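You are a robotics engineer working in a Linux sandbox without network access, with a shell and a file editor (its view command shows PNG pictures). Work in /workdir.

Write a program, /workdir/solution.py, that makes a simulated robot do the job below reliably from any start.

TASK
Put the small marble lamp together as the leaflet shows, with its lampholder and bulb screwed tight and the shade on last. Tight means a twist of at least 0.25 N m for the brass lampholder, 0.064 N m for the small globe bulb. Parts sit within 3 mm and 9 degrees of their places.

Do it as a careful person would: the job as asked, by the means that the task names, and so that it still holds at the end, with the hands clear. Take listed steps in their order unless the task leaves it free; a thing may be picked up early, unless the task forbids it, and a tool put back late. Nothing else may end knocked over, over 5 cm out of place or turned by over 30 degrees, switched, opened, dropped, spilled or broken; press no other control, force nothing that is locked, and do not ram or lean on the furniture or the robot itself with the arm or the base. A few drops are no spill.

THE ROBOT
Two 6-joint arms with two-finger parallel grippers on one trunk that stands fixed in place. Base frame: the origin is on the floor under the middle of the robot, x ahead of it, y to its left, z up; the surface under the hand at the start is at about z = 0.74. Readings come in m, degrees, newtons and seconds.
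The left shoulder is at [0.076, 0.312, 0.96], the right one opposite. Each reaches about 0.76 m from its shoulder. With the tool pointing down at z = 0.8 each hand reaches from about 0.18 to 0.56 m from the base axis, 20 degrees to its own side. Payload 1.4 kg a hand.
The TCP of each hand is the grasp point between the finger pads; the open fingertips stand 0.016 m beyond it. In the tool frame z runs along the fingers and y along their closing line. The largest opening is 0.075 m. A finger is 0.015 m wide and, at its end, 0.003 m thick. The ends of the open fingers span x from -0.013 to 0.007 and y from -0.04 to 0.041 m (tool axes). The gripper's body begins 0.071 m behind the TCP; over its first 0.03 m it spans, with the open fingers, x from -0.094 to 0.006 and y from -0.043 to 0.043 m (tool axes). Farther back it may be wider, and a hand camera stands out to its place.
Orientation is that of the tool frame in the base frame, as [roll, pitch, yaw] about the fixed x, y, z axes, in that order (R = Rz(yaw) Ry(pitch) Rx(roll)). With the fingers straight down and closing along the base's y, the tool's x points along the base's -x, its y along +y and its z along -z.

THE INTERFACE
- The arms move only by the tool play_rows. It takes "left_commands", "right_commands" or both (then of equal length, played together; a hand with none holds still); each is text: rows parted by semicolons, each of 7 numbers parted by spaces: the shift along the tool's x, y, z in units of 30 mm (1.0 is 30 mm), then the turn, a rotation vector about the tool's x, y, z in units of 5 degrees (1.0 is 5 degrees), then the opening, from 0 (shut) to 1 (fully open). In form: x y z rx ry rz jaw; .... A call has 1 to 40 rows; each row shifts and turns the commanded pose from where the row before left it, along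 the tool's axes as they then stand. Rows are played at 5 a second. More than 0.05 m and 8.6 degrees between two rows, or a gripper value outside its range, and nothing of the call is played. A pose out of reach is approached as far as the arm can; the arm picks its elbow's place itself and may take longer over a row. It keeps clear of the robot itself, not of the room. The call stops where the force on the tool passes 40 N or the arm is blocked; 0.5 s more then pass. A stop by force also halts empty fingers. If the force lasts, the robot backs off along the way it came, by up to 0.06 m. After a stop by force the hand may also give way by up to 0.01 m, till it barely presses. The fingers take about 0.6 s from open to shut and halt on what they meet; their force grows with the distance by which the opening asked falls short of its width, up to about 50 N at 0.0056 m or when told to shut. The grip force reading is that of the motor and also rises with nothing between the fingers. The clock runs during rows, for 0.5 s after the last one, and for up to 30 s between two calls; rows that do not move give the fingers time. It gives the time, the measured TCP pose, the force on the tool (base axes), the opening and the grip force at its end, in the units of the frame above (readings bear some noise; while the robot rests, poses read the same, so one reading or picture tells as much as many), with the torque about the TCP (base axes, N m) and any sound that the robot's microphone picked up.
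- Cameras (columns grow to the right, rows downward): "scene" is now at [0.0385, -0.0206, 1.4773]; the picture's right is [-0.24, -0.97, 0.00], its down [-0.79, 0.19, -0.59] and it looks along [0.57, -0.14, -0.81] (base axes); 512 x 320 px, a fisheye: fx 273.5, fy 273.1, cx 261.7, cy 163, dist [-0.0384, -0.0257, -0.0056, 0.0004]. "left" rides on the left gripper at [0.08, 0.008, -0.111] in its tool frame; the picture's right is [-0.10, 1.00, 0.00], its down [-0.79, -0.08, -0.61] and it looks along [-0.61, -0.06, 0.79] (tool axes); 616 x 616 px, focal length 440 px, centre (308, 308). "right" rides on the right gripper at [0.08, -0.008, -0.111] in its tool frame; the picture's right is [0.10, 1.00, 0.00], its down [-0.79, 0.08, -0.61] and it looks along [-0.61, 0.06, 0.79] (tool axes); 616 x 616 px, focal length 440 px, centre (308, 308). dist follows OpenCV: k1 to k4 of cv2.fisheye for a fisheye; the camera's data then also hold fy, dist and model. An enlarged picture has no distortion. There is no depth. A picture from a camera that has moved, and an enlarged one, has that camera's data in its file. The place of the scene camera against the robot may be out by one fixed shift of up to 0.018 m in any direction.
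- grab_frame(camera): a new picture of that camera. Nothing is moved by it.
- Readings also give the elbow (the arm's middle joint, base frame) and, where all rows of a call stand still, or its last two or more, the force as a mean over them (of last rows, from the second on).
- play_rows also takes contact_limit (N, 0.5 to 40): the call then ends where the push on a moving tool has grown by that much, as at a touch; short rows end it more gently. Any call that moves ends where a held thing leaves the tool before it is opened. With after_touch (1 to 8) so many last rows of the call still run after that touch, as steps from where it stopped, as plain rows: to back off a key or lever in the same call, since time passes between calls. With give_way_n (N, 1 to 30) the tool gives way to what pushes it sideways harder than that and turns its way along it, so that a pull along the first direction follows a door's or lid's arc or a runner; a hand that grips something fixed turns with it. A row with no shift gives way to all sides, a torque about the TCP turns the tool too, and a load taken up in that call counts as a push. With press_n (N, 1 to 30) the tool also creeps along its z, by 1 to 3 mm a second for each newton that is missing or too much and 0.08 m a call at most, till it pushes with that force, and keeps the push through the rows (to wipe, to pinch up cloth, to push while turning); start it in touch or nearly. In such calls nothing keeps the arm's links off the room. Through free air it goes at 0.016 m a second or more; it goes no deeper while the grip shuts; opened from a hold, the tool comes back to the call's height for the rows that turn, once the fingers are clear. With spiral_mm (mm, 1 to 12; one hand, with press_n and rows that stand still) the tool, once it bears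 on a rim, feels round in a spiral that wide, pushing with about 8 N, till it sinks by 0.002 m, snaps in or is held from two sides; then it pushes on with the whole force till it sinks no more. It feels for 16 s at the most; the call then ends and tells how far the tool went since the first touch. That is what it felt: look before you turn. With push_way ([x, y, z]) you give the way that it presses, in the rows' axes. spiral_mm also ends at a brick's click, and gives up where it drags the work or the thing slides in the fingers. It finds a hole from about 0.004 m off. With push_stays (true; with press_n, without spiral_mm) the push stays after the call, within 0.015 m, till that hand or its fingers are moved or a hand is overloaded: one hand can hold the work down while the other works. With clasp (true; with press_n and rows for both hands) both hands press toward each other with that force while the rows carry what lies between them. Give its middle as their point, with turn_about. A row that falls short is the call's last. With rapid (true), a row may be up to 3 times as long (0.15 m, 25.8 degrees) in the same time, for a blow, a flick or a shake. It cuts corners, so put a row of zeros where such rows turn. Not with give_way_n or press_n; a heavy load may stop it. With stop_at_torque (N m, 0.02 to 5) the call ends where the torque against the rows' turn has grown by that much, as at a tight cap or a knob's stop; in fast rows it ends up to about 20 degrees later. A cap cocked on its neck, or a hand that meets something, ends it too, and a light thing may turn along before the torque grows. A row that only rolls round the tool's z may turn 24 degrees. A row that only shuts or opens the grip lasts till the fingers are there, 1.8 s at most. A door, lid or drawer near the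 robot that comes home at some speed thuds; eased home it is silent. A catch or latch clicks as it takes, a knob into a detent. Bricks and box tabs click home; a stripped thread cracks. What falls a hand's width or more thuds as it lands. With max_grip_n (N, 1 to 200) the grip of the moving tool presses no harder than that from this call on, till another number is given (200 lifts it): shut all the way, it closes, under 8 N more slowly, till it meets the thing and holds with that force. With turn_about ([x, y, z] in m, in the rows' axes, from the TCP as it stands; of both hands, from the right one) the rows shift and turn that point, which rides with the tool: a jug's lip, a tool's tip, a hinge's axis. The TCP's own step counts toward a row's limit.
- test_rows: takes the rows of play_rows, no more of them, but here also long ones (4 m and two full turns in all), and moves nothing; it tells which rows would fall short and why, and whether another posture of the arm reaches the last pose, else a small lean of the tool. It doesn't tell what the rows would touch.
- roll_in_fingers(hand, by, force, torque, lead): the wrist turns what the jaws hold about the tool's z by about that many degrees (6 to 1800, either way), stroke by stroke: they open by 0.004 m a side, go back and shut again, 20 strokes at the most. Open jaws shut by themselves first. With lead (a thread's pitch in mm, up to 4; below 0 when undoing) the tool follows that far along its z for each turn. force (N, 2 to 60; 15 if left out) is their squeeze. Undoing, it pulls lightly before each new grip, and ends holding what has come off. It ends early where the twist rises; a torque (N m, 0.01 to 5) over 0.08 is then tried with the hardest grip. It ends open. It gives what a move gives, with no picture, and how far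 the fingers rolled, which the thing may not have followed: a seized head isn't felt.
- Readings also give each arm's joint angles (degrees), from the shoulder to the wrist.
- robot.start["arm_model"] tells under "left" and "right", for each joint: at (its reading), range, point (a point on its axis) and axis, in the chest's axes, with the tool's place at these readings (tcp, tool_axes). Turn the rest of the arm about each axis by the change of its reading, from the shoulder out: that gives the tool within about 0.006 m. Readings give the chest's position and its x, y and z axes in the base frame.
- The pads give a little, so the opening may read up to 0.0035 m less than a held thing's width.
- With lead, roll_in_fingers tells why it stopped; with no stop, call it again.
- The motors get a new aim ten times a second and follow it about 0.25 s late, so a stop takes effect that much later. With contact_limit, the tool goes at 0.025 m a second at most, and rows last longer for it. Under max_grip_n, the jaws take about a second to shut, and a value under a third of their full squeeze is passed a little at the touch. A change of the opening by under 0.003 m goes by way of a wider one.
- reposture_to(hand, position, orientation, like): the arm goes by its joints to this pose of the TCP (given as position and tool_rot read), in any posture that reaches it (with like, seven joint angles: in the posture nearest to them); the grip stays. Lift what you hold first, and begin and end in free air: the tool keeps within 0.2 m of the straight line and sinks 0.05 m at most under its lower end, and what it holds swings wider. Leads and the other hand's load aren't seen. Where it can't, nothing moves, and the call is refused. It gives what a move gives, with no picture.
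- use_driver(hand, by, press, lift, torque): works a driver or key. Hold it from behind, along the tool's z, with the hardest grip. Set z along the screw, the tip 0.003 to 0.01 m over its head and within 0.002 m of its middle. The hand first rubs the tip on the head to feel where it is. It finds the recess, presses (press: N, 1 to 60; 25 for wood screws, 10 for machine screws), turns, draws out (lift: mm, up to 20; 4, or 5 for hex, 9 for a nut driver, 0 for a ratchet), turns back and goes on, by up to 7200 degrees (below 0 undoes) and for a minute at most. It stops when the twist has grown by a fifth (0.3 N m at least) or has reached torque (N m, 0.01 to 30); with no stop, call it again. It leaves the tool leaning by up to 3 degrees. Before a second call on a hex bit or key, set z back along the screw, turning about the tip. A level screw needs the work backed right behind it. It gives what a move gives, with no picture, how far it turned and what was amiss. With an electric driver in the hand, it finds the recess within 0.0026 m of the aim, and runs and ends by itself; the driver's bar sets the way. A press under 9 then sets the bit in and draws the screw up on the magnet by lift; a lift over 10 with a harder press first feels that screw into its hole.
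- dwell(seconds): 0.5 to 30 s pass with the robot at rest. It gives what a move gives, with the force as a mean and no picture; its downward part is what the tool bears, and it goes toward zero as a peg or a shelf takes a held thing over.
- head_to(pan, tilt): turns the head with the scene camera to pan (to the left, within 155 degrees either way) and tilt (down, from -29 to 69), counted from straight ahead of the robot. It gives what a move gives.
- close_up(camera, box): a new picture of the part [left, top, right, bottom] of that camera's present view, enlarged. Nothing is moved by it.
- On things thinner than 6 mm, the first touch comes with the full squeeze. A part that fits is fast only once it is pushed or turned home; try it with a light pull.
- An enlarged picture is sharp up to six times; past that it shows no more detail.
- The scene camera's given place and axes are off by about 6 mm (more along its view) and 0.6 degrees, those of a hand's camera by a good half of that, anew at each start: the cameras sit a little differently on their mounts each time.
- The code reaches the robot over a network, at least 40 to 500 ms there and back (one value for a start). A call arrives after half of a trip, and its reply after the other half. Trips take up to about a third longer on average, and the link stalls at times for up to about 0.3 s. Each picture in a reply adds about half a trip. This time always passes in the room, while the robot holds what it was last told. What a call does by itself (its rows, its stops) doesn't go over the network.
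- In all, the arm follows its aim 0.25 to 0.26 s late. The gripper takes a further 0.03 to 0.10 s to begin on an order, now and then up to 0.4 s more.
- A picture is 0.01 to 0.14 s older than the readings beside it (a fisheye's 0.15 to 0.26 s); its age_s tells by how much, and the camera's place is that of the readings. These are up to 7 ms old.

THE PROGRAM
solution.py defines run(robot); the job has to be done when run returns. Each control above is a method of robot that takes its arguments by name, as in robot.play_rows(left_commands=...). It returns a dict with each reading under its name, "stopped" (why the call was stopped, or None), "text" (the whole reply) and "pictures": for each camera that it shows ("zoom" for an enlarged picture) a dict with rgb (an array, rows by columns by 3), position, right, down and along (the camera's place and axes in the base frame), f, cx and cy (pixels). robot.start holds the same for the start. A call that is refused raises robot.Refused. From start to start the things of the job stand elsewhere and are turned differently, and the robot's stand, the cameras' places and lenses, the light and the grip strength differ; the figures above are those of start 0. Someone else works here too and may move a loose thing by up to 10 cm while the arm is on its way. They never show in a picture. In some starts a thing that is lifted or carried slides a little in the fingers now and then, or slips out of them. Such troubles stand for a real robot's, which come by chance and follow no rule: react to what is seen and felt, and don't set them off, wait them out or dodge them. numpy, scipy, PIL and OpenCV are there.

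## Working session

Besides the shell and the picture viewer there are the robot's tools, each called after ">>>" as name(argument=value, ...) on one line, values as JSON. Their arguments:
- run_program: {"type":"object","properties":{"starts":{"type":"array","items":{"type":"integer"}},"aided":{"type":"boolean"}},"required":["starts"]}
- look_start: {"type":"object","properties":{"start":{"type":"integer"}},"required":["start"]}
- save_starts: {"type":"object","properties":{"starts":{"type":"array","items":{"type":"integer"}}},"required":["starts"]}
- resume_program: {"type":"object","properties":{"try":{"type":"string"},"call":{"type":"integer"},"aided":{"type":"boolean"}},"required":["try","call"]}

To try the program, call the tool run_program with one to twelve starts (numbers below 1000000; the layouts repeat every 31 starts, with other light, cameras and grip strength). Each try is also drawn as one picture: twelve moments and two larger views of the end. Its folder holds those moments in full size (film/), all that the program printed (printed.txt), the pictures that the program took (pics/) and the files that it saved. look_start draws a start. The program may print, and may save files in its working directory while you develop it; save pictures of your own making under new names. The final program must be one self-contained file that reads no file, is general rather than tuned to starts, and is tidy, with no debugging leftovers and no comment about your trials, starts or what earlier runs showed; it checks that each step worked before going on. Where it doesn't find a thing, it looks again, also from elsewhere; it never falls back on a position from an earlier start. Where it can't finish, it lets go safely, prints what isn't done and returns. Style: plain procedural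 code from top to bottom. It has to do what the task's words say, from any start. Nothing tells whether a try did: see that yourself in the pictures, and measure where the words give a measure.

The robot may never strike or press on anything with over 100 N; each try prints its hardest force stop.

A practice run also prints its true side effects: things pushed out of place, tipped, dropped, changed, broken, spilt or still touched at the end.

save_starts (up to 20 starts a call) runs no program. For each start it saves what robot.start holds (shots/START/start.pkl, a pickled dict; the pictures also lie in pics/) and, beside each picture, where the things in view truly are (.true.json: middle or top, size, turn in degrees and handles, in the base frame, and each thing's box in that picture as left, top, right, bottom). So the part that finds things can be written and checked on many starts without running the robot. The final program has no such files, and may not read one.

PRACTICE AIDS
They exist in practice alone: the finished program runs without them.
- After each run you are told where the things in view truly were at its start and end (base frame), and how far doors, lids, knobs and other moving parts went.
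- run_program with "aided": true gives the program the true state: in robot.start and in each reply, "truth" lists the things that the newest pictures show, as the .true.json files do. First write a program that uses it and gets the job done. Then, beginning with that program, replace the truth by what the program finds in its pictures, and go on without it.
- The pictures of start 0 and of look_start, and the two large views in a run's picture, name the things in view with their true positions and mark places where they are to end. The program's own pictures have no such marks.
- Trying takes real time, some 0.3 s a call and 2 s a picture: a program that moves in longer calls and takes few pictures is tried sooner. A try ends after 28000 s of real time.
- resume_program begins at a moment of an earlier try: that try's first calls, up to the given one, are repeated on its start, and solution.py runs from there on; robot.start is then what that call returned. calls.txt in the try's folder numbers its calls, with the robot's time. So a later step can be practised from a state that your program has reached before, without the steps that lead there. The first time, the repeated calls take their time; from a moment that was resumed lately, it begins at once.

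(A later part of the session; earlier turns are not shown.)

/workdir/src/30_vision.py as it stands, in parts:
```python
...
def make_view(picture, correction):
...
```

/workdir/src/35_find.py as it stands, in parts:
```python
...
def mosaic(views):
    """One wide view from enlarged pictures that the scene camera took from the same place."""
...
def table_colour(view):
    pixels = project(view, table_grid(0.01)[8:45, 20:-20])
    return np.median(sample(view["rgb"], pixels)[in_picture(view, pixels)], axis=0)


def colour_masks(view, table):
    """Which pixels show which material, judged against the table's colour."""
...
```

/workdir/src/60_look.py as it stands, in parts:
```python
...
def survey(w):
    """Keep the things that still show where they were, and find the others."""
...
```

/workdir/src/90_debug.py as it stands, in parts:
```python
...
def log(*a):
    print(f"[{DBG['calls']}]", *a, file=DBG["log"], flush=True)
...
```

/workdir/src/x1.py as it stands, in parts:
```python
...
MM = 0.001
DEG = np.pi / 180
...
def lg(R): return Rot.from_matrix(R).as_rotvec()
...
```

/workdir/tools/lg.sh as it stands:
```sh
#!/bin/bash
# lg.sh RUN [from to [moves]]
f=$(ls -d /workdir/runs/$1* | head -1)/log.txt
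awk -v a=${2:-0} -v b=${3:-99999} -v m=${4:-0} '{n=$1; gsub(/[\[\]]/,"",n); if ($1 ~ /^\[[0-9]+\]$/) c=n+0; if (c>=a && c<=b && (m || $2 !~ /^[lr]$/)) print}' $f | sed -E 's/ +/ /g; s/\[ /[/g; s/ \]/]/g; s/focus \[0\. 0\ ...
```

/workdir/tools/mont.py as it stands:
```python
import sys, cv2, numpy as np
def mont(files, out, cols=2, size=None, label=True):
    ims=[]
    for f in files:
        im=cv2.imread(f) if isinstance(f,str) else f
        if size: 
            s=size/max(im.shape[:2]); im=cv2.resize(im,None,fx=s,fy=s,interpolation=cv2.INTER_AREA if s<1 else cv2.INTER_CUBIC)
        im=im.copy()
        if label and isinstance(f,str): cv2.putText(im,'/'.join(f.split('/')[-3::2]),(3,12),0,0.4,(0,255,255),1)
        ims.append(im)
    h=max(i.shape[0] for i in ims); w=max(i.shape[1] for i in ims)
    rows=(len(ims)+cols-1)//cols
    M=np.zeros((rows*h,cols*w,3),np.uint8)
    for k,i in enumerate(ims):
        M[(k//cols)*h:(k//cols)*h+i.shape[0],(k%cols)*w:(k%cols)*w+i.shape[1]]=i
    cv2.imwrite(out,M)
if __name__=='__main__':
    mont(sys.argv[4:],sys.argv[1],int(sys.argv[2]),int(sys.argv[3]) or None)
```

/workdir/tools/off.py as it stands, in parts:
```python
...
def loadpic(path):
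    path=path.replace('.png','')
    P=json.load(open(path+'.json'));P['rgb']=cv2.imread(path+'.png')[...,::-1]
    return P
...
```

```bash
cd /workdir; cat > tools/sm.sh <<'E'
#!/bin/bash
for d in $(ls -dv /workdir/runs/$1_start${2:-*}); do n=$(basename $d); echo "== $n $(tail -1 $d/log.txt)"; /workdir/tools/lg.sh $n | grep -E "TROUBLE|MOVED|screwed|!!| False |spokes.*z \[(0.9|1)" | sed -E 's/tool \[0\. .*//; s/; the commanded.*//; s/assemble fit_part //; s/diff.*//' | awk '{k=$0; sub(/^\[[0-9]+\]/,"",k); if (k!=p) print; p=k}' | cut -c1-${3:-150}; done
E
chmod +x tools/sm.sh; sed -i 's#ls -d /workdir/runs/$1\* | head -1#ls -d /workdir/runs/$1#' tools/lg.sh; tools/sm.sh 031
```

```text
== 031_start0 [92] real 228 cpu 21 routes 0
[43] !! play_rows stopped in row 15 left hand: the held thing left the tool
[43] TROUBLE the left arm stopped: stopped in row 15 left hand: the held thing left the tool
[48] ** MOVED tall marble taper [0.62 0.01 0.762] -125.0 98
[56] TROUBLE the taper isnt in sight [take]
== 031_start1 [314] real 728 cpu 31 routes 1
[268] TROUBLE the flared isnt in sight [take]
== 031_start2 [855] real 2218 cpu 60 routes 5
[209] ** MOVED green marble block [0.294 0.201 0.747] -79.0 0
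[209] look left green False [green 0.02/127] 
[211] look left green False [green 0.02/127] tool [-0. 0. -0. 0. 0. 0.] focus [0. -0. 0. 0.] TRUE yaw -79.0 tilt 0 z [0.74 0.754] 
[211] TROUBLE the green isnt where it should be [take check_look]
[517] screwed 103 median 0.07 last [0.13 0.25 0.19 0.35 0.4 0.33 0.42 0.41]
[664] screwed 75 median 0.06 last [0.04 0.08 0.05 0.08 0.19 0.1 0.38 0.34]
[689] spokes 120.6 -> 120.6 TRUE yaw 38.0 tilt 1 z [1.024 1.117] 
[694] spokes 119.8 -> 119.8 TRUE yaw 37.0 tilt 0 z [1.01 1.101] 
[715] spokes 120.2 -> 126.2 TRUE yaw 37.0 tilt 0 z [0.933 1.023] 
[715] TROUBLE the shade doesnt sit right [assemble fit_part]
[724] spokes 126.2 -> 126.2 TRUE yaw 37.0 tilt 0 z [0.933 1.023] 
[745] spokes 120.2 -> 134.2 TRUE yaw 45.0 tilt 0 z [0.933 1.023] 
[745] TROUBLE the shade doesnt sit right [assemble fit_part]
[754] spokes 134.2 -> 134.2 TRUE yaw 45.0 tilt 0 z [0.933 1.023] 
[773] spokes 119.2 -> 127.2 TRUE yaw 39.0 tilt 0 z [0.933 1.023] 
[773] TROUBLE the shade doesnt sit right [assemble fit_part]
[782] spokes 127.2 -> 127.7 TRUE yaw 39.0 tilt 0 z [0.933 1.023] 
[801] spokes 121.2 -> 136.2 TRUE yaw 47.0 tilt 0 z [0.933 1.023] 
[801] TROUBLE the shade doesnt sit right [assemble fit_part]
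[810] spokes 136.2 -> 136.2 TRUE yaw 47.0 tilt 0 z [0.933 1.023] 
[828] spokes 117.8 -> 130.8 TRUE yaw 41.0 tilt 0 z [0.933 1.023] 
[828] TROUBLE the shade doesnt sit right [assemble fit_part]
[837] spokes 130.8 -> 130.8 TRUE yaw 41.0 tilt 0 z [0.933 1.023] 
[855] spokes 119.3 -> 136.8 TRUE yaw 46.0 tilt 0 z [0.933 1.023] 
[855] TROUBLE the shade doesnt sit right [assemble fit_part]
== 031_start3 [353] real 890 cpu 40 routes 2
[258] look left foot False [foot 0.73/142 0.67/518 band 0.25/109 0.50/26] tool [-0. 0. 0. 0. 0. 0.] 
[261] look left foot False [foot 0.75/143 0.68/518 band 0.26/109 0.50/26] 
[261] TROUBLE the foot or the held part isnt where it should be [line_up check_look]
[276] look left foot False [band 0.26/109 0.48/27 foot 0.78/156 0.72/523] 
[279] look left foot False [band 0.27/108 0.48/27 foot 0.78/158 0.72/524] 
[279] TROUBLE the foot or the held part isnt where it should be [line_up check_look]
[294] look left foot False [band 0.27/109 0.48/27 foot 0.76/143 0.68/519] tool [-0. -0. 0. 0. 0. 0.] 
[297] look left foot False [band 0.28/109 0.48/27 foot 0.76/145 0.69/518] 
[297] TROUBLE the foot or the held part isnt where it should be [line_up check_look]
[312] look left foot False [band 0.13/111 0.48/31 foot 0.79/162 0.67/510] 
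[315] look left foot False [band 0.12/111 0.45/31 foot 0.80/161 0.68/510] 
[315] TROUBLE the foot or the held part isnt where it should be [line_up check_look]
[330] look left foot False [band 0.28/109 0.48/27 foot 0.80/146 0.68/516] tool [-0. -0. -0. 0. 0. 0.] 
[333] look left foot False [band 0.28/109 0.48/27 foot 0.76/152 0.66/516] 
[333] TROUBLE the foot or the held part isnt where it should be [line_up check_look]
[348] look left foot False [band 0.41/109 0.52/27 foot 0.78/158 0.67/515] tool [-0. 0. 0. 0. 0. 0.] 
[351] look left foot False [band 0.15/110 0.52/29 foot 0.79/160 0.68/515] tool [-0. 0. 0. 0. 0. 0.] 
[351] TROUBLE the foot or the held part isnt where it should be [line_up check_look]
== 031_start5 [764] real 2063 cpu 44 routes 4
[298] TROUBLE the band doesnt go down [slide_on]
[567] screwed 112 median 0.08 last [0.34 0.36 0.55 0.36 0.56 0.31 0.45 0.43]
[711] screwed 74 median 0.04 last [0.03 0.04 0.0 0.07 0.13 0.11 0.28 0.35]
[730] spokes 0.4 -> 4.9 TRUE yaw -85.0 tilt 3 z [1.026 1.125] 
[735] spokes 0.0 -> -0.5 TRUE yaw -90.0 tilt 1 z [1.01 1.102] 
[743] spokes -0.3 -> -0.3 TRUE yaw -90.0 tilt 1 z [1.009 1.102] 
[764] spokes -0.8 -> 0.7 TRUE yaw -90.0 tilt 0 z [0.933 1.023] 
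== 031_start6 [821] real 1963 cpu 55 routes 5
[93] look left foot False [foot 0.74/107 0.72/367 band 0.31/99 0.79/28] 
[96] look left foot False [foot 0.74/106 0.72/364 band 0.32/98 0.81/26] tool [-0. 0. 0. 0. 0. 0.] 
[96] TROUBLE the foot or the held part isnt where it should be [line_up check_look]
[111] look left foot False [band 0.40/102 0.62/37 foot 0.69/109 0.72/367] tool [-0. -0. 0. 0. 0. 0.] 
[114] look left foot False [band 0.28/101 0.68/34 foot 0.58/109 0.73/366] tool [-0. -0. -0. 0. 0. 0.] 
[114] TROUBLE the foot or the held part isnt where it should be [line_up check_look]
[129] look left foot False [band 0.42/102 0.62/40 foot 0.73/106 0.72/374] 
[132] look left foot False [band 0.42/103 0.68/37 foot 0.78/107 0.72/369] 
[132] TROUBLE the foot or the held part isnt where it should be [line_up check_look]
[178] TROUBLE the band doesnt go down [slide_on]
[211] look left band False [band 0.00/0 0.93/14] 
[214] look left band False [band 0.00/0 0.92/13] 
[214] TROUBLE the band isnt where it should be [leave check_look]
[626] screwed 103 median 0.07 last [0.28 0.1 0.35 0.27 0.3 0.37 0.65 0.48]
[767] screwed 74 median 0.05 last [0.04 0.03 -0.01 0.06 0.08 0.17 0.19 0.38]
[792] spokes 122.0 -> 130.5 TRUE yaw 41.0 tilt 2 z [1.016 1.114] 
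[797] spokes 120.9 -> 120.9 TRUE yaw 31.0 tilt 1 z [1.007 1.099] 
[821] spokes 119.6 -> 121.6 TRUE yaw 30.0 tilt 0 z [0.933 1.023] 
== 031_start7 [860] real 1998 cpu 56 routes 5
[355] TROUBLE the holder doesnt go down [slide_on]
[582] screwed 102 median 0.07 last [0.06 0.29 0.14 0.28 0.31 0.33 0.54 0.47]
[729] screwed 73 median 0.06 last [0.04 0.09 0.04 0.06 0.07 0.13 0.46 0.24]
[748] spokes 0.9 -> 0.9 TRUE yaw 158.0 tilt 1 z [1.025 1.12] 
[753] spokes 0.4 -> 0.4 TRUE yaw 158.0 tilt 1 z [1.011 1.103] 
[757] spokes 0.4 -> 0.4 TRUE yaw 157.0 tilt 1 z [1.011 1.104] 
[761] spokes 0.5 -> 0.5 TRUE yaw 157.0 tilt 1 z [1.01 1.103] 
[786] TROUBLE the shade doesnt go down [slide_on]
[802] spokes 0.2 -> 0.2 TRUE yaw 157.0 tilt 1 z [1.028 1.121] 
[809] spokes 0.6 -> 0.6 TRUE yaw 157.0 tilt 1 z [1.012 1.104] 
[812] spokes 0.7 -> 0.7 TRUE yaw 157.0 tilt 1 z [1.012 1.104] 
[833] spokes -0.0 -> 7.5 TRUE yaw 157.0 tilt 0 z [0.933 1.023] 
[833] TROUBLE the shade doesnt sit right [assemble fit_part]
[842] spokes 7.5 -> 7.5 TRUE yaw 157.0 tilt 0 z [0.933 1.023] 
[860] spokes -1.1 -> 2.9 TRUE yaw 153.0 tilt 0 z [0.933 1.023] 
== 031_start8 [706] real 1872 cpu 41 routes 4
[516] screwed 105 median 0.08 last [0.18 0.17 0.22 0.25 0.24 0.29 0.45 0.65]
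[661] screwed 74 median 0.05 last [0.07 0.08 0.07 0.09 0.18 0.08 0.28 0.28]
[680] spokes 120.2 -> 124.7 TRUE yaw 154.0 tilt 1 z [1.028 1.122] 
[685] spokes 120.3 -> 120.3 TRUE yaw 150.0 tilt 1 z [1.01 1.102] 
[706] spokes 120.9 -> 120.9 TRUE yaw 150.0 tilt 0 z [0.933 1.023] 
== 031_start10 [783] real 1687 cpu 50 routes 3
[59] ** MOVED tall marble taper [0.357 0.117 0.77] 150.0 0
[534] screwed 106 median 0.08 last [0.3 0.28 0.25 0.28 0.47 0.22 0.39 0.54]
[671] screwed 74 median 0.05 last [0.07 0.03 0.04 0.07 0.13 0.13 0.45 0.21]
[675] TROUBLE the bulb doesnt sit right [assemble fit_part]
[698] screwed 2 median 0.30000000000000004 last [0.32 0.28]
[717] spokes 120.2 -> 120.2 TRUE yaw -82.0 tilt 2 z [1.026 1.12] 
[724] spokes 120.0 -> 120.0 TRUE yaw -83.0 tilt 1 z [1.007 1.099] 
[729] spokes 120.3 -> 120.3 TRUE yaw -83.0 tilt 0 z [1.011 1.102] 
[750] spokes 119.3 -> 126.8 TRUE yaw -83.0 tilt 0 z [0.933 1.023] 
[750] TROUBLE the shade doesnt sit right [assemble fit_part]
[759] spokes 126.8 -> 126.8 TRUE yaw -83.0 tilt 0 z [0.933 1.023] 
[783] spokes 118.5 -> 119.5 TRUE yaw -90.0 tilt 0 z [0.933 1.023] 
== 031_start11 [444] real 879 cpu 39 routes 3
[38] !! play_rows None the right forearm leant on something up to 9 N
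[39] !! play_rows None the right forearm leant on something up to 12 N
[39] TROUBLE the hand cant get down to the taper [take]
[40] !! play_rows None the right forearm leant on something up to 12 N
[395] !! play_rows stopped in row 11 right hand: the held thing left the tool
[395] TROUBLE the right arm stopped: stopped in row 11 right hand: the held thing left the tool
[400] ** MOVED brass lampholder [0.17 -0.417 0.019] -48.0 180
[408] TROUBLE the holder isnt in sight [take]
== 031_start12 [713] real 1843 cpu 40 routes 3
[522] screwed 100 median 0.08 last [0.04 0.06 0.16 0.11 0.1 0.19 0.42 0.38]
[664] screwed 76 median 0.06 last [0.05 0.1 0.17 0.15 0.11 0.15 0.28 0.42]
[688] spokes 120.3 -> 124.3 TRUE yaw 154.0 tilt 1 z [1.021 1.115] 
[692] spokes 120.0 -> 121.0 TRUE yaw 150.0 tilt 0 z [1.012 1.103] 
[713] spokes 119.8 -> 120.8 TRUE yaw 150.0 tilt 0 z [0.933 1.023] 
== 031_start14 [402] real 808 cpu 40 routes 3
[204] ** MOVED green marble block [0.331 0.177 0.747] 101.0 0
[204] look left green False [green 0.02/131] tool [-0. -0. -0. 0. 0. 0.] focus [0. 0. -0. 0.] TRUE yaw 101.0 tilt 0 z [0.74 0.754] 
[206] look left green False [green 0.02/131] tool [-0. 0. 0. 0. 0. 0.] focus [0. 0. -0. 0.] TRUE yaw 101.0 tilt 0 z [0.74 0.754] 
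[206] TROUBLE the green isnt where it should be [take check_look]
[351] !! play_rows stopped in row 1 right hand: the held thing left the tool
[351] TROUBLE the right arm stopped: stopped in row 1 right hand: the held thing left the tool
[358] ** MOVED brass lampholder [0.197 -0.195 0.759] 138.0 0
[366] TROUBLE the holder isnt in sight [take]
```

```bash
cd /workdir; f() { tools/lg.sh 031_start$1 $2 $3 1 | sed -E 's/lag \[[^]]*\] //; s/ T \[[^]]*\]//' | cut -c1-170; sed -n "$4p" runs/031_start$1/calls.txt | tr '\n' ';'; echo; }; f 0 39 45 40,44; f 11 391 397 392,396;  f 14 346 357 347,352; cat runs/031_start0/calls.txt | head -0; grep -h "left the tool" runs/031_start*/log.txt | head -2
```

```text
[39] l t86 n1 true [617.1 155.8 802.1] yaw -50.1 F [-0.9 0.7 1.1] Tz 0.01 o 62.1 g 0.0 
[40] l t87 n1 true [616.6 154.4 799.4] yaw -50.5 F [-0.4 0.5 0.7] Tz -0.04 o 62.1 g 0.0 
[41] l t88 n2 true [616.3 154.5 798.5] yaw -50.6 F [-0.1 0.7 0.5] Tz 0.01 o 39.3 g 50.0 {max_grip_n: 50}
[42] l t90 n3 true [617.8 156.7 834.5] yaw -50.6 F [0.8 0.6 -0.8] Tz 0.04 o 39.3 g 49.5 
[43] !! play_rows stopped in row 15 left hand: the held thing left the tool; the commanded pose is now the measured one heard: thud | stopped in row 15 left hand: the hel
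[43] l t93 n24 true [554.4 103.1 1001.7] yaw -68.5 F [0. -0. 2.8] Tz -0.04 o 0.0 g 38.5 
[43] TROUBLE the left arm stopped: stopped in row 15 left hand: the held thing left the tool; the commanded pose is now the measured one [assemble fit_part line_up travel
[44] l t95 n2 true [554.6 102.9 1000.6] yaw -68.4 F [0.3 -0.4 -0.4] Tz -0.03 o 61.6 g 0.1 
[45] l t102 n33 true [169.8 561. 979.] yaw 49.9 F [-0.3 0.5 -0.7] Tz 0.01 o 61.6 g 0.1 
40 86.7 s play_rows;41 88.1 s play_rows;42 89.5 s play_rows;43 93.4 s play_rows;44 95.0 s play_rows;
[391] look right holder True [holder 0.95/266] tool [0.2 -0.2 0.1 -0. -0.1 0.] focus [-0.3 0.2 -0. 0.1] TRUE yaw -101.0 tilt 0 z [0.74 0.778] diff [-3.8 -9.7 -0.]
[392] r t480 n1 true [251.9 -233.6 781.3] yaw 89.9 F [-0. 1.3 -0.1] Tz 0.04 o 64.3 g 0.0 
[393] r t482 n2 true [251. -233.7 780.8] yaw 90.2 F [-0.1 0.9 -0.1] Tz 0.01 o 41.4 g 34.5 {max_grip_n: 35}
[394] r t483 n3 true [250.5 -232.5 820.4] yaw 90.1 F [0.3 1.7 -1.9] Tz 0.02 o 41.4 g 34.1 
[395] !! play_rows stopped in row 11 right hand: the held thing left the tool; the commanded pose is now the measured one heard: thud | stopped in row 11 right hand: the 
[395] r t486 n28 true [300.5 -210.9 926.9] yaw 78.2 F [0. 0. 1.4] Tz -0.02 o 6.0 g 0.0 
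[395] TROUBLE the right arm stopped: stopped in row 11 right hand: the held thing left the tool; the commanded pose is now the measured one [assemble fit_part line_up tra
[396] r t487 n2 true [300.2 -210. 926.9] yaw 78.3 F [0.3 1.3 -0.6] Tz 0.01 o 64.5 g 0.0 
[397] r t495 n33 true [170.8 -559. 979.4] yaw -49.6 F [0.4 0.2 -0.4] Tz 0.0 o 64.5 g 0.0 
392 479.9 s play_rows;393 481.7 s play_rows;394 482.9 s play_rows;395 486.0 s play_rows;396 487.4 s play_rows;
[346] r t450 n1 true [214.2 -171.9 781.3] yaw 44.1 F [1.3 -1.1 -1.4] Tz 0.03 o 64.6 g 0.0 
[347] r t451 n1 true [213.9 -172.1 781.3] yaw 44.1 F [1.2 -1. -2.1] Tz 0.03 o 64.6 g 0.0 
[348] r t452 n1 true [213.9 -172.1 781.3] yaw 44.1 F [1.2 -1.1 -2.9] Tz 0.01 o 64.6 g 0.0 
[349] r t452 n1 true [213.2 -171.8 781.4] yaw 44.6 F [-0.1 0.4 -2.9] Tz 0.04 o 64.6 g 0.1 
[350] r t453 n1 true [214. -171.4 781.6] yaw 44.6 F [0.1 0.4 -3.3] Tz -0.01 o 64.6 g 0.0 
[351] !! play_rows stopped in row 1 right hand: the held thing left the tool; the commanded pose is now the measured one stopped in row 1 right hand: the held thing left 
[351] r t456 n2 true [215.5 -168.1 782.4] yaw 44.6 F [-0. 0. 0.] Tz -0.05 o 9.3 g 0.0 {max_grip_n: 35}
[351] TROUBLE the right arm stopped: stopped in row 1 right hand: the held thing left the tool; the commanded pose is now the measured one [assemble fit_part take close_o
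[352] r t457 n2 true [216.6 -168.3 782.3] yaw 44.5 F [0.3 -0.2 -0.1] Tz 0.04 o 31.4 g 0.0 
[353] r t458 n3 true [215.6 -169.3 811.5] yaw 44.4 F [0.4 -0.2 -1.9] Tz 0.0 o 31.4 g 0.0 
[355] r t470 n49 true [169.6 -560.5 979.8] yaw -50.5 F [-0.1 -0.2 -0.2] Tz -0.01 o 31.4 g 0.0 
[356] r t471 n4 true [168.9 -561.4 980.9] yaw -50.1 F [-1.5 -0.7 0.7] Tz -0.03 o 31.4 g 0.1 
[357] r t473 n4 true [167.9 -561.1 980.6] yaw -50.1 F [-1.3 -0.4 0.2] Tz -0.01 o 31.4 g 0.0 
347 450.8 s play_rows;348 451.7 s play_rows;349 452.5 s play_rows;350 453.4 s play_rows;351 455.7 s play_rows;352 456.9 s play_rows;
[43]    !! play_rows stopped in row 15 (left hand): the held thing left the tool; the commanded pose is now the measured one heard: thud | stopped in row 15 (left hand): the held thing left the tool; the commanded pose is now the measured one
[43] TROUBLE the left arm stopped: stopped in row 15 (left hand): the held thing left the tool; the commanded pose is now the measured one ['assemble', 'fit_part', 'line_up', 'travel', 'move']
```

```bash
cd /workdir; python3 - <<'E'
import cv2,glob,sys
sys.path.insert(0,'tools')
from mont import mont
ims=[]
for s,k in ((1,0),(14,-1),(0,-1),(11,1)):
    f=sorted(glob.glob(f'runs/031_start{s}/o*survey.jpg'))[k]; ims.append(cv2.imread(f)[100:620,250:1250])
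mont(ims,'v/a.png',2,800)
E
```

```text
(no output)
```

View /workdir/v/a.png

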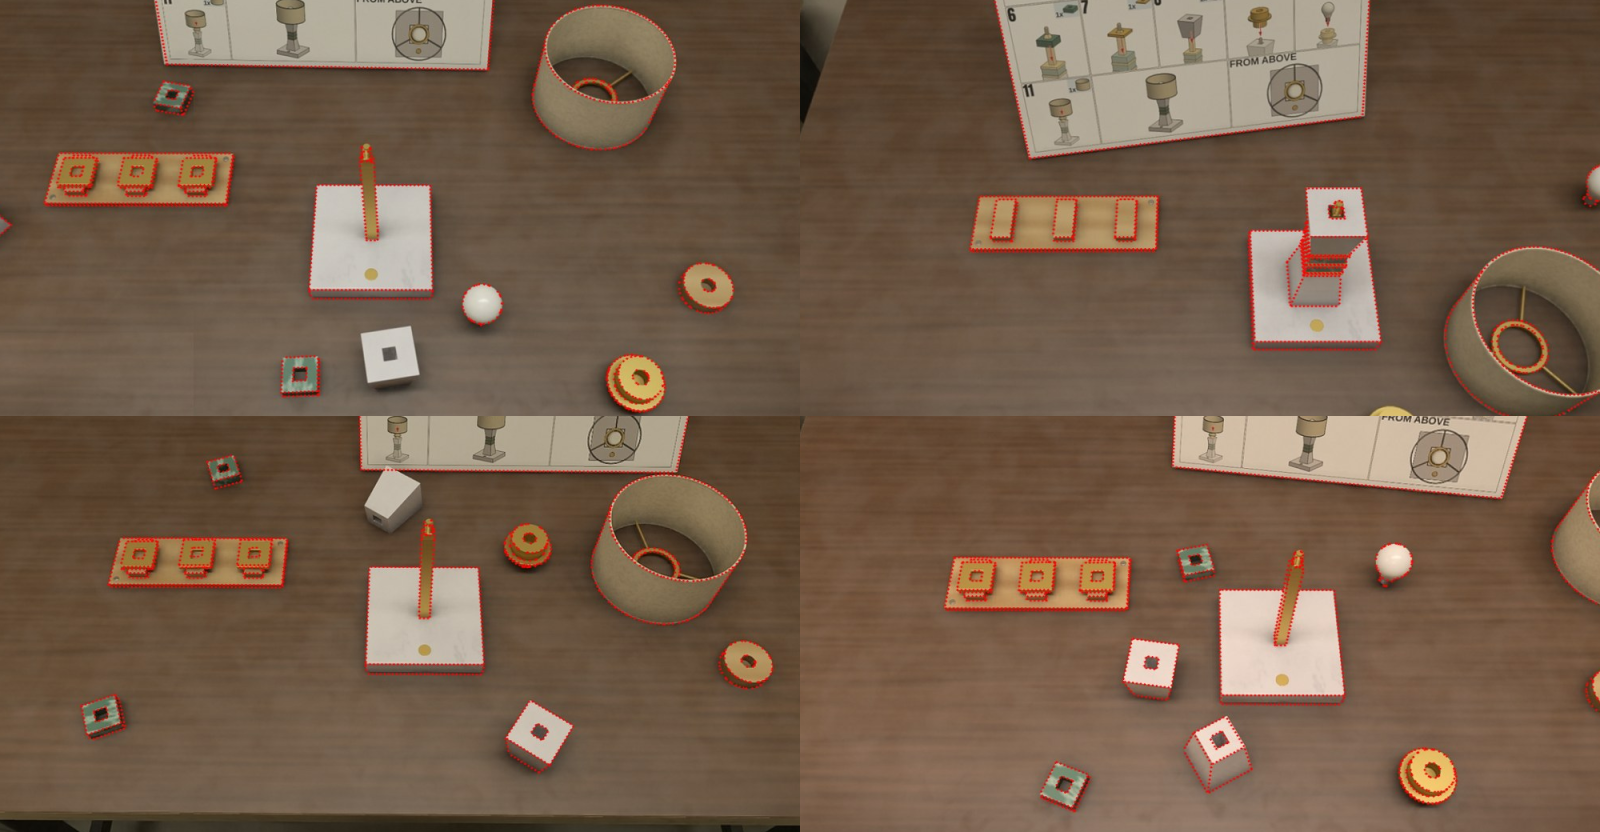

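```bash
cd /workdir/tools; cat >> off.py <<'E'
def survey_pics(run):
    """lists of (scene, 6 zooms, following zooms) for every survey of a run"""
    fs=sorted(glob.glob(f'/workdir/runs/{run}/pics/*.png'),key=lambda f:int(os.path.basename(f).split('_')[0]))
    return [fs[i:i+9] for i,f in enumerate(fs) if f.endswith('scene.png') and len(fs)>i+6 and all(g.endswith('zoom.png') for g in fs[i+1:i+7])]
def state(run,name):
    return pickle.load(open(glob.glob(f'/workdir/runs/{run}/state_{name}*.pkl')[0],'rb'))[0]
U6=np.repeat([MM,DEG],3)
E
cat > t11.py <<'E'
exec(open('off.py').read())
ims=[]
for run,k in (('031_start1',0),('031_start14',-1)):
    v=mosaic([make_view(loadpic(f),np.eye(4)) for f in survey_pics(run)[k][1:7]])
    t=table_colour(v);c=colour_masks(v,t);print(t)
    ims+=[v['rgb'][...,::-1].astype(np.uint8),(np.dstack([c['white'],c['green'],c['brass']])*255).astype(np.uint8)]
mont(ims,'../v/a.png',2,850)
E
python3 t11.py
```

```text
[103.9063  86.1926  68.148 ]
[102.4644  82.6189  65.0694]
```

View /workdir/v/a.png

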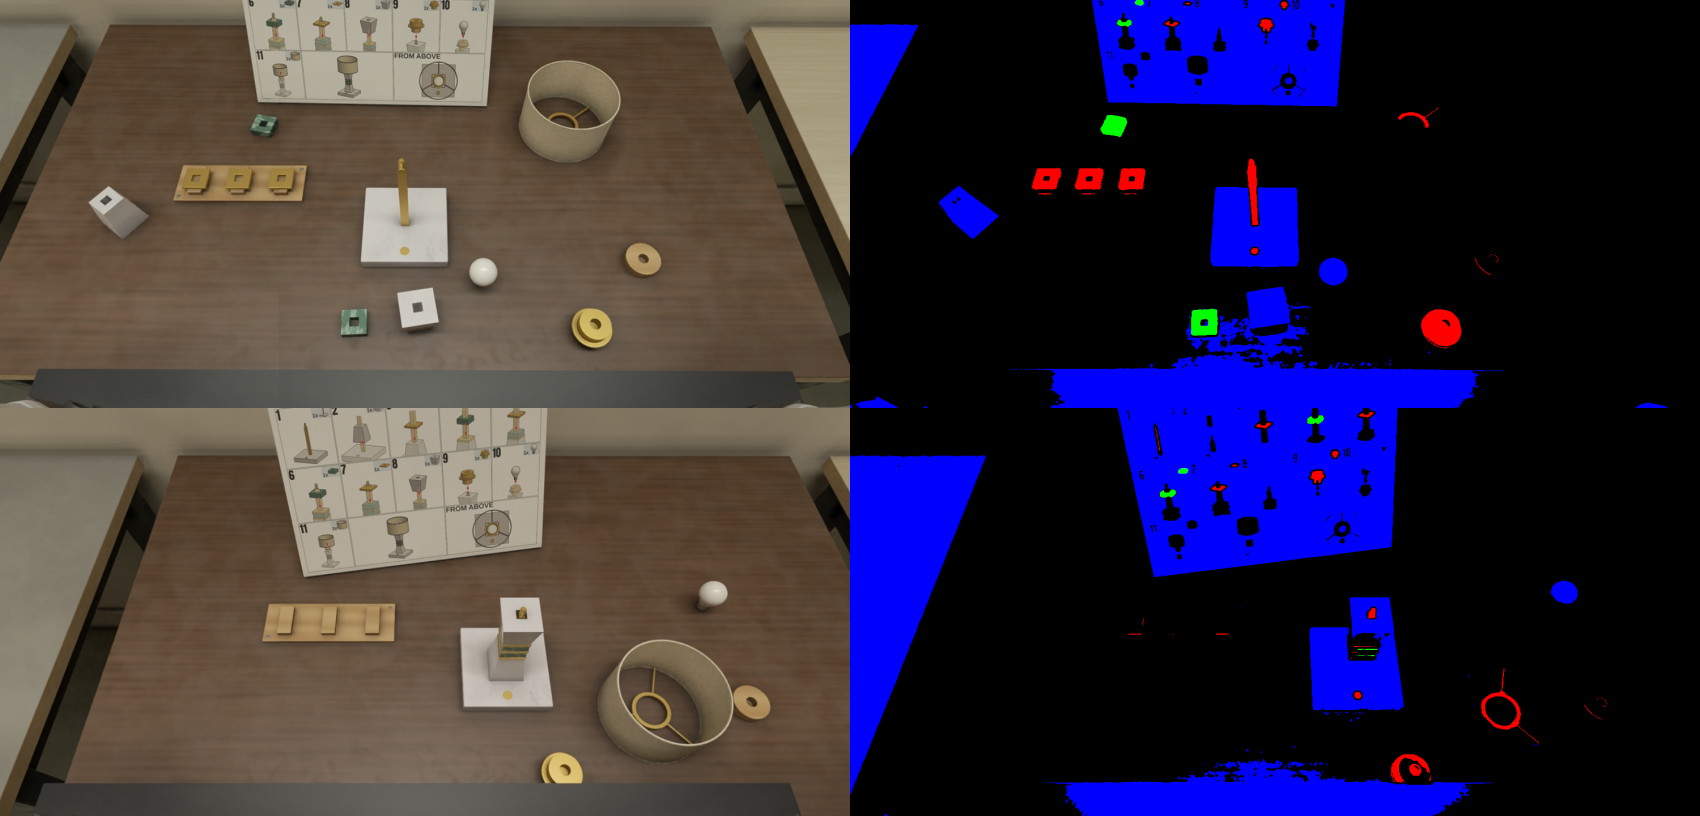

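```bash
cd /workdir; f() { tools/lg.sh 031_start$1 $2 $3 $4 | sed -E 's/lag \[[^]]*\] //; s/ T \[[^]]*\]//; s/tool \[[^]]*\]//' | cut -c1-190; echo; }; f 3 250 258 1; f 6 86 93 1; f 6 140 152; f 5 255 275; python3 tools/mont.py v/a.png 2 900 runs/031_start3/o0258_look.jpg runs/031_start6/o0093_look.jpg
```

```text
[250] l t340 n1 true [476.6 267. 778.9] yaw -0.1 F [0.5 0.1 -0.3] Tz -0.02 o 60.4 g 0.1 
[251] l t340 n1 true [474.9 266. 770.2] yaw -0.2 F [0.1 0.2 0.1] Tz 0.0 o 60.4 g 0.0 
[252] look left band True [band 0.83/105]  focus [-0.2 0.6 -0.1 0.2] TRUE yaw -90.0 tilt 0 z [0.755 0.76] diff [-7.3 1.9 0.3]
[253] l t342 n1 true [474.9 266.4 767.7] yaw 0.2 F [-0.2 -0.4 0.4] Tz 0.0 o 60.4 g 0.1 
[254] l t344 n2 true [475.1 266.7 767.2] yaw 0.1 F [0.2 -0.2 -0.1] Tz 0.03 o 37.1 g 25.7 {max_grip_n: 30}
[255] l t345 n3 true [473.2 266.5 803.9] yaw 0.1 F [0.8 -0.4 -1.7] Tz -0.01 o 37.1 g 25.9 
[256] l t353 n33 true [395.7 -71.3 968.6] yaw -90.1 F [-0.3 0.5 0.9] Tz 0.02 o 36.8 g 31.5 
[258] look left foot False [foot 0.73/142 0.67/518 band 0.25/109 0.50/26]  
[258] held [395.9 -78.9 956.2] yaw -90.2 lean 0.3 in hand [-0. 0. 0. 0. 0. 0.] to lamp [0.3 0.3 216.3] TRUE yaw -180.0 tilt 3 z [0.948 0.955] diff [-9.1 1.1 7.7]

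[86] l t127 n1 true [468.7 211.3 764.8] yaw 0.9 F [-1.3 -0.3 1.4] Tz -0.02 o 60.0 g 0.1 
[87] l t128 n1 true [470.1 210.8 766.] yaw 0.6 F [-0. 0.2 0.2] Tz 0.02 o 60.0 g 0.1 
[88] l t128 n1 true [469.3 209.6 765.6] yaw 0.5 F [0.3 -0. -0.3] Tz -0.05 o 60.0 g 0.0 
[89] l t130 n2 true [469.3 209.5 765.8] yaw 0.6 F [0.2 -0.2 -0.2] Tz -0.03 o 37.1 g 26.5 {max_grip_n: 30}
[90] l t132 n3 true [466.5 209.6 803.] yaw 0.5 F [-0.1 -0.2 -0.4] Tz -0.04 o 37.1 g 26.3 
[91] l t138 n28 true [395.2 -125.4 964.9] yaw -89.4 F [-0.4 -0. 0.1] Tz -0.01 o 37.1 g 26.2 
[93] look left foot False [foot 0.74/107 0.72/367 band 0.31/99 0.79/28]  
[93] held [395.8 -135.3 953.9] yaw -89.4 lean 0.3 in hand [-0. 0. 0. 0. 0. 0.] to lamp [-0.8 0.7 213.9] TRUE yaw -180.0 tilt 4 z [0.95 0.957] diff [-8.2 -7.3 3.4]

[143] spokes 32.8 -> 32.8 TRUE yaw -56.0 tilt 0 z [0.74 0.83] diff [-6.3 -5.6 0.]
[143] survey [2.6 -1.7 -3.8 0.2 0.3 0.]
[143] band [174. 563.8 964.3] yaw 50.1 lean 30.1 0.00 TRUE yaw -41.0 tilt 39 z [0.945 0.973] diff [-13.2 -6.2 7.5]
[143] leaflet [701.3 -100.7 740.] yaw 1.9 lean 0.0 0.67 
[143] foot [396.5 -136. 740.] yaw 0.4 lean 0.0 0.67 
[143] shade [521.7 -438.6 740.] yaw 32.8 lean 0.0 0.65 TRUE yaw -56.0 tilt 0 z [0.74 0.83] diff [-6.3 -5.6 0.]
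[143] tray [481.1 140.3 740.] yaw 0.3 lean 0.0 0.39 
[143] band [480.8 70.2 755.] yaw 0.7 lean 0.0 0.00 TRUE yaw -90.0 tilt 0 z [0.755 0.76] diff [-9.2 -4.8 0.5]
[143] band [480.4 140.1 755.] yaw 1.0 lean 0.0 0.00 TRUE yaw -90.0 tilt 0 z [0.755 0.76] diff [-9.6 -4.9 0.5]
[143] holder [466.8 -255. 740.] yaw 0.0 lean 0.0 0.85 TRUE yaw -109.0 tilt 0 z [0.74 0.778] diff [-7.2 -6. 0.]
[143] ring [344.4 -497.1 740.] yaw -0.0 lean 0.0 0.67 
[143] bulb [350.2 -382.6 740.] yaw -0.1 lean 0.0 0.68 TRUE yaw -104.0 tilt 0 z [0.74 0.804] diff [-6.8 -6.6 -0.]
[143] flared [277.8 -306.2 740.] yaw -0.9 lean 0.0 0.57 TRUE yaw -1.0 tilt 0 z [0.74 0.79] diff [-7.2 -7.2 -0.]
[143] green [233.1 -137.6 740.] yaw -14.1 lean 0.0 0.70 TRUE yaw -14.0 tilt 0 z [0.74 0.754] diff [-7.9 -7.6 -0.]
[143] green [335.5 291.9 740.] yaw -0.7 lean 0.0 0.65 TRUE yaw -91.0 tilt 0 z [0.74 0.754] diff [-10.5 -5.1 -0.]
[143] ==== step 1 band
[147] look left foot True [band 0.51/100 0.59/37 foot 0.82/104 0.71/373]  
[147] held [397. -135.6 952.9] yaw -89.3 lean 0.2 in hand [1.9 0. 2. 0. -0.1 0.] to lamp [0.5 0.4 212.9] TRUE yaw -180.0 tilt 9 z [0.945 0.956] diff [-8. -4.6 4.4]
[151] look left foot True [band 0.58/102 0.61/31 foot 0.77/120 0.72/359]  
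[151] held [395.9 -135.9 937.3] yaw -89.9 lean 0.1 in hand [0.1 0.4 0.2 0. 0.1 0.] to lamp [-0.7 0.2 197.3] TRUE yaw 180.0 tilt 9 z [0.929 0.941] diff [-8.1 -3.9 4.8]

[256] look left band True [band 0.83/104]  focus [-0.1 -0.2 -0.1 -0.1] TRUE yaw -90.0 tilt 0 z [0.755 0.76] diff [-9.9 4.6 0.3]
[267] look left foot True [foot 0.82/289 0.81/520 band 0.91/105 0.89/19]  focus [-0. -0. -0. 0.] TRUE yaw -90.0 tilt 0 z [0.74 0.931] diff [-11.1 4.6 -0.]
[267] held [394. -76. 954.9] yaw -89.8 lean 0.3 in hand [-0.7 0.8 1.1 -0. 0.9 -0.1] to lamp [0.1 -0.6 214.9] TRUE yaw -180.0 tilt 0 z [0.954 0.959] diff [-12. 5. 1.4]
[272] look left foot True [foot 0.80/362 0.79/502 band 0.89/104 0.71/24]  focus [-0. -0. -0. 0.] TRUE yaw -90.0 tilt 0 z [0.74 0.931] diff [-11.1 4.6 -0.]
[272] held [392.6 -76.4 936.7] yaw -90.4 lean 0.4 in hand [-0.6 0. 0.3 0.1 0.3 -0.1] to lamp [-1.3 -1. 196.7] TRUE yaw 179.0 tilt 1 z [0.935 0.941] diff [-11.4 4.6 1.2]
```

View /workdir/v/a.png

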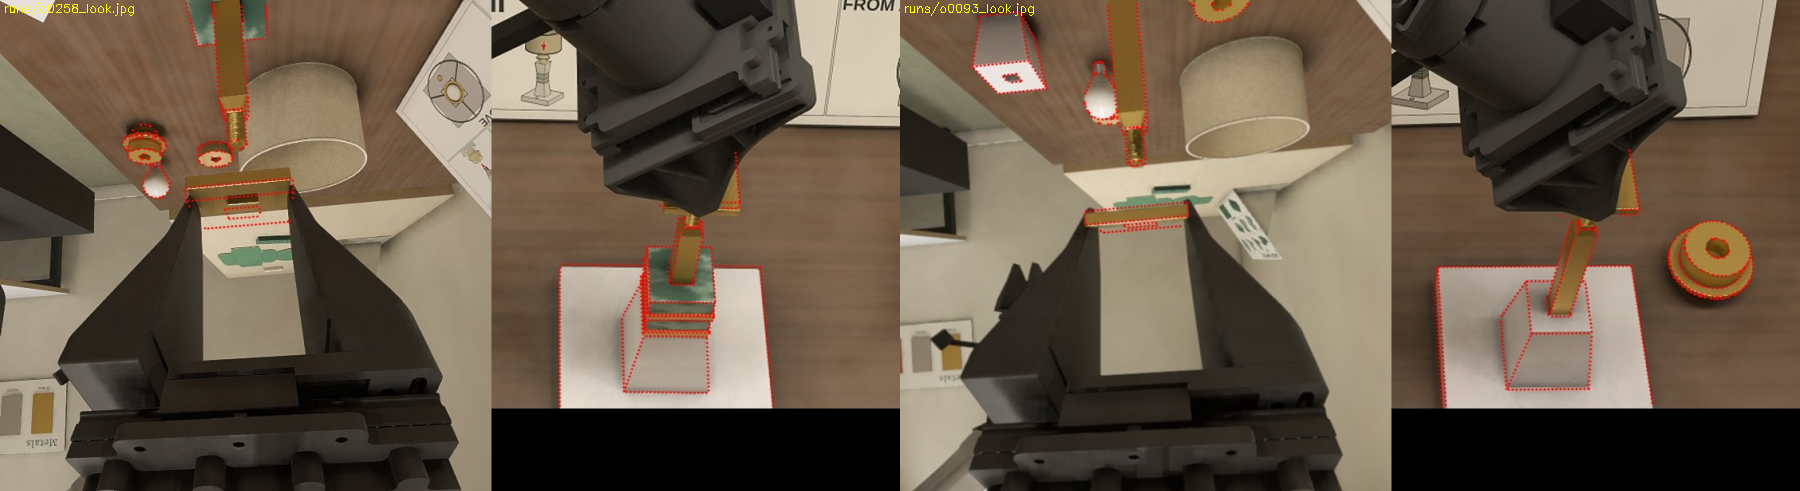

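```bash
cd /workdir; cat > tools/f.sh <<'E'
#!/bin/bash
/workdir/tools/lg.sh $1 $2 $3 ${4:-1} | sed -E 's/ T \[[^]]*\]//; s/tool \[[^]]*\]//; s/ t[0-9]+ / /; s/ g [0-9.]+//; s/true //; s/focus \[-?0\. -?0\. .*//' | grep -vE "^\[[0-9]+\] (foot|leaflet|tray|ring|shade|bulb|holder|flared|green|band|taper) " | cut -c1-170; echo
E
chmod +x tools/f.sh; tools/f.sh 031_start5 273 298 | awk 'NR<12 || NR>22'; tools/f.sh 031_start7 322 355 | awk 'NR<18 || NR>32'
```

```text
[273] l n1 [393.4 -67.5 951.] yaw -90.2 lag [-1.7 -0.6 -2.7 0.3 0.3 0.1] F [-0.3 -0.6 -0.7] Tz 0.01 o 37.3 
[274] l n1 [392.8 -67.5 946.7] yaw -90.3 lag [-2.6 -0.5 -3. 0.3 0.5 0.2] F [-0.4 -0.7 -0.8] Tz 0.0 o 37.3 
[275] l n1 [393.8 -68.4 946.2] yaw -90.8 lag [-2.1 -1.3 0.5 0.1 0.1 -0.1] F [-0.6 -0.4 0.1] Tz -0.04 o 37.3 
[276] l n1 [392.7 -67.1 939.] yaw -90.7 lag [-3.2 -0.4 -2.7 0.4 0.3 -0.2] F [-0.6 -0.6 -0.7] Tz -0.01 o 37.2 
[277] l n1 [395.2 -68. 937.3] yaw -90.3 lag [-1.3 -1. -0.4 -0. 0.1 0.1] F [-0.3 -0.5 -0.2] Tz -0.02 o 37.2 
[278] l n1 [393.4 -68.2 932.6] yaw -90.8 lag [-2.4 -1.3 -2.1 0.1 0.1 -0.3] F [-0.4 -0.7 -0.7] Tz 0.04 o 37.2 
[279] l n1 [395.4 -68.6 930.2] yaw -90.7 lag [-0.3 -1.7 2.5 -0.2 -0.2 -0.2] F [-0.3 -0.1 0.6] Tz 0.0 o 37.2 
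[280] l n1 [394.9 -67.5 924.5] yaw -90.7 lag [-0.9 -0.6 3.8 0. 0.1 -0.2] F [-0.4 0.4 1.3] Tz 0.03 o 37.2 
[281] l n1 [394.2 -67.7 915.2] yaw -90.8 lag [-1.5 -0.8 1.5 0. 0.2 -0.2] F [-0.4 0.1 0.6] Tz 0.04 o 37.2 
[282] l n1 [394.5 -67.5 911.8] yaw -90.7 lag [-1.3 -0.6 0.9 0. 0.1 -0.2] F [-0.4 0. 0.4] Tz 0.02 o 37.2 
[283] l n2 [394.4 -67.9 897.7] yaw -90.7 lag [-1.4 -1. 2.9 -0. 0.1 -0.1] F [-0.6 0.1 0.9] Tz 0.02 o 37.2 
[295] l n14 [394. -68.9 878.7] yaw -90.8 lag [0.2 -1.1 11.5 -0.9 -0.2 -0.3] F [-0.7 1.5 3.4] Tz -0.02 o 37.2 
[296] l n14 [393.6 -69.1 878.5] yaw -90.6 lag [-0.2 -1.3 11.3 -1.1 -0.2 -0.1] F [-0.7 1.3 3.2] Tz -0.01 o 37.2 
[297] l n14 [393.8 -69.2 878.5] yaw -90.9 lag [0. -1.4 11.3 -0.8 -0.1 -0.3] F [-0.7 1.4 3.4] Tz 0.01 o 37.2 
[298] l n14 [393.8 -69.2 878.8] yaw -90.8 lag [-0. -1.3 11.6 -1.1 -0.2 -0.3] F [-0.6 1.4 3.4] Tz -0.02 o 37.2 
[298] TROUBLE the band doesnt go down [assemble fit_part slide_on]

[322] r n44 [321.7 -36.8 822.8] yaw 29.8 lag [0.1 -1.7 -0.7 -0. -0.1 -0.2] F [0.4 -0.5 -0.3] Tz -0.02 o 64.0 
[323] look right holder True [holder 0.97/265]  focus [1.6 1.5 0.1 -0.2] TRUE yaw -4.0 tilt 0 z [0.74 0.778] diff [-2.5 19.4 0.1]
[324] r n1 [324.2 -32.3 810.6] yaw 30.0 lag [1.2 -0.4 1.2 0.1 -0.3 -0.1] F [-0. -0.7 0.8] Tz -0.01 o 64.0 
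[325] r n1 [323.3 -32.8 809.1] yaw 30.0 lag [1.1 0.2 1.5 0.3 -0.3 0.1] F [0.1 -0.7 0.7] Tz 0.01 o 64.0 
[326] r n1 [322.5 -33.1 796.9] yaw 30.1 lag [0.3 0.4 1.3 0.3 -0.2 0.3] F [-0.2 -0.7 0.9] Tz 0.03 o 64.0 
[327] r n1 [322.8 -33.8 784.1] yaw 30.0 lag [0.2 0. 0.4 -0.1 -0.1 0.3] F [0.1 -0.4 0.4] Tz -0.03 o 64.0 
[328] look right holder True [holder 0.95/256]  focus [0.1 -0.2 -0. -0.2] TRUE yaw -4.0 tilt 0 z [0.74 0.778] diff [-2.4 19.2 0.]
[329] r n1 [321.5 -33.9 780.2] yaw 29.7 lag [-1.6 -0.1 -0.4 -0.4 0.3 0.2] F [-1. -0.1 1.] Tz 0.02 o 64.0 
[330] r n1 [324. -33.3 781.6] yaw 29.7 lag [-0.8 0.4 0.2 -0.1 0.1 0.3] F [-0.6 -0.3 0.8] Tz -0.01 o 64.0 
[331] r n1 [322.9 -32.6 781.5] yaw 29.7 lag [-1.4 1.4 0.5 0.1 -0.1 0.3] F [-1.2 0.2 1.] Tz 0.05 o 64.0 
[332] r n1 [322.9 -33.5 781.1] yaw 29.7 lag [-1.8 1.3 0.4 0. -0.2 0.3] F [-1.5 0.3 1.1] Tz 0.04 o 64.0 
[333] r n2 [324.6 -34. 781.4] yaw 29.6 lag [-0.1 0.8 0.8 0.2 -0.1 0.2] F [-0.3 -0.2 0.6] Tz -0.04 o 41.3 {max_grip_n: 35}
[334] r n3 [324.3 -33.4 820.6] yaw 29.6 lag [-0.4 0.6 -0.9 0.2 -0.2 0.1] F [0.4 0.8 -1.3] Tz -0.01 o 41.3 
[335] r n27 [452.1 32.1 997.4] yaw 89.9 lag [1. -1. 2.9 0.4 -0.2 -0.3] F [0.1 -0.6 0.8] Tz -0.02 o 41.3 
[337] look right foot True [foot 0.83/149 0.80/444 holder 0.92/241 0.82/140]  
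[337] held [451.9 34.4 954.] yaw 59.5 lean 0.4 in hand [0.5 -0.6 -0.4 0.1 0.3 0.] to lamp [1.7 -4.1 214.] TRUE yaw 56.0 tilt 0 z [0.953 0.991] diff [-5.2 18.5 1.]
[338] r n2 [450.7 33.6 979.1] yaw 90.2 lag [1.3 -1.4 2.4 0.2 -0.4 -0.4] F [0.1 -0.4 0.6] Tz -0.04 o 41.3 
[354] r n14 [451.4 40.6 972.9] yaw 91.1 lag [1.1 5.7 16.5 2.6 -1.3 0.6] F [-0.3 -0. 3.1] Tz 0.02 o 41.0 
[355] r n14 [450.8 40.1 972.4] yaw 91.0 lag [0.7 5.3 16. 2.5 -0.6 0.5] F [-0.3 -0.5 3.3] Tz -0.03 o 40.9 
[355] TROUBLE the holder doesnt go down [assemble fit_part slide_on]
```

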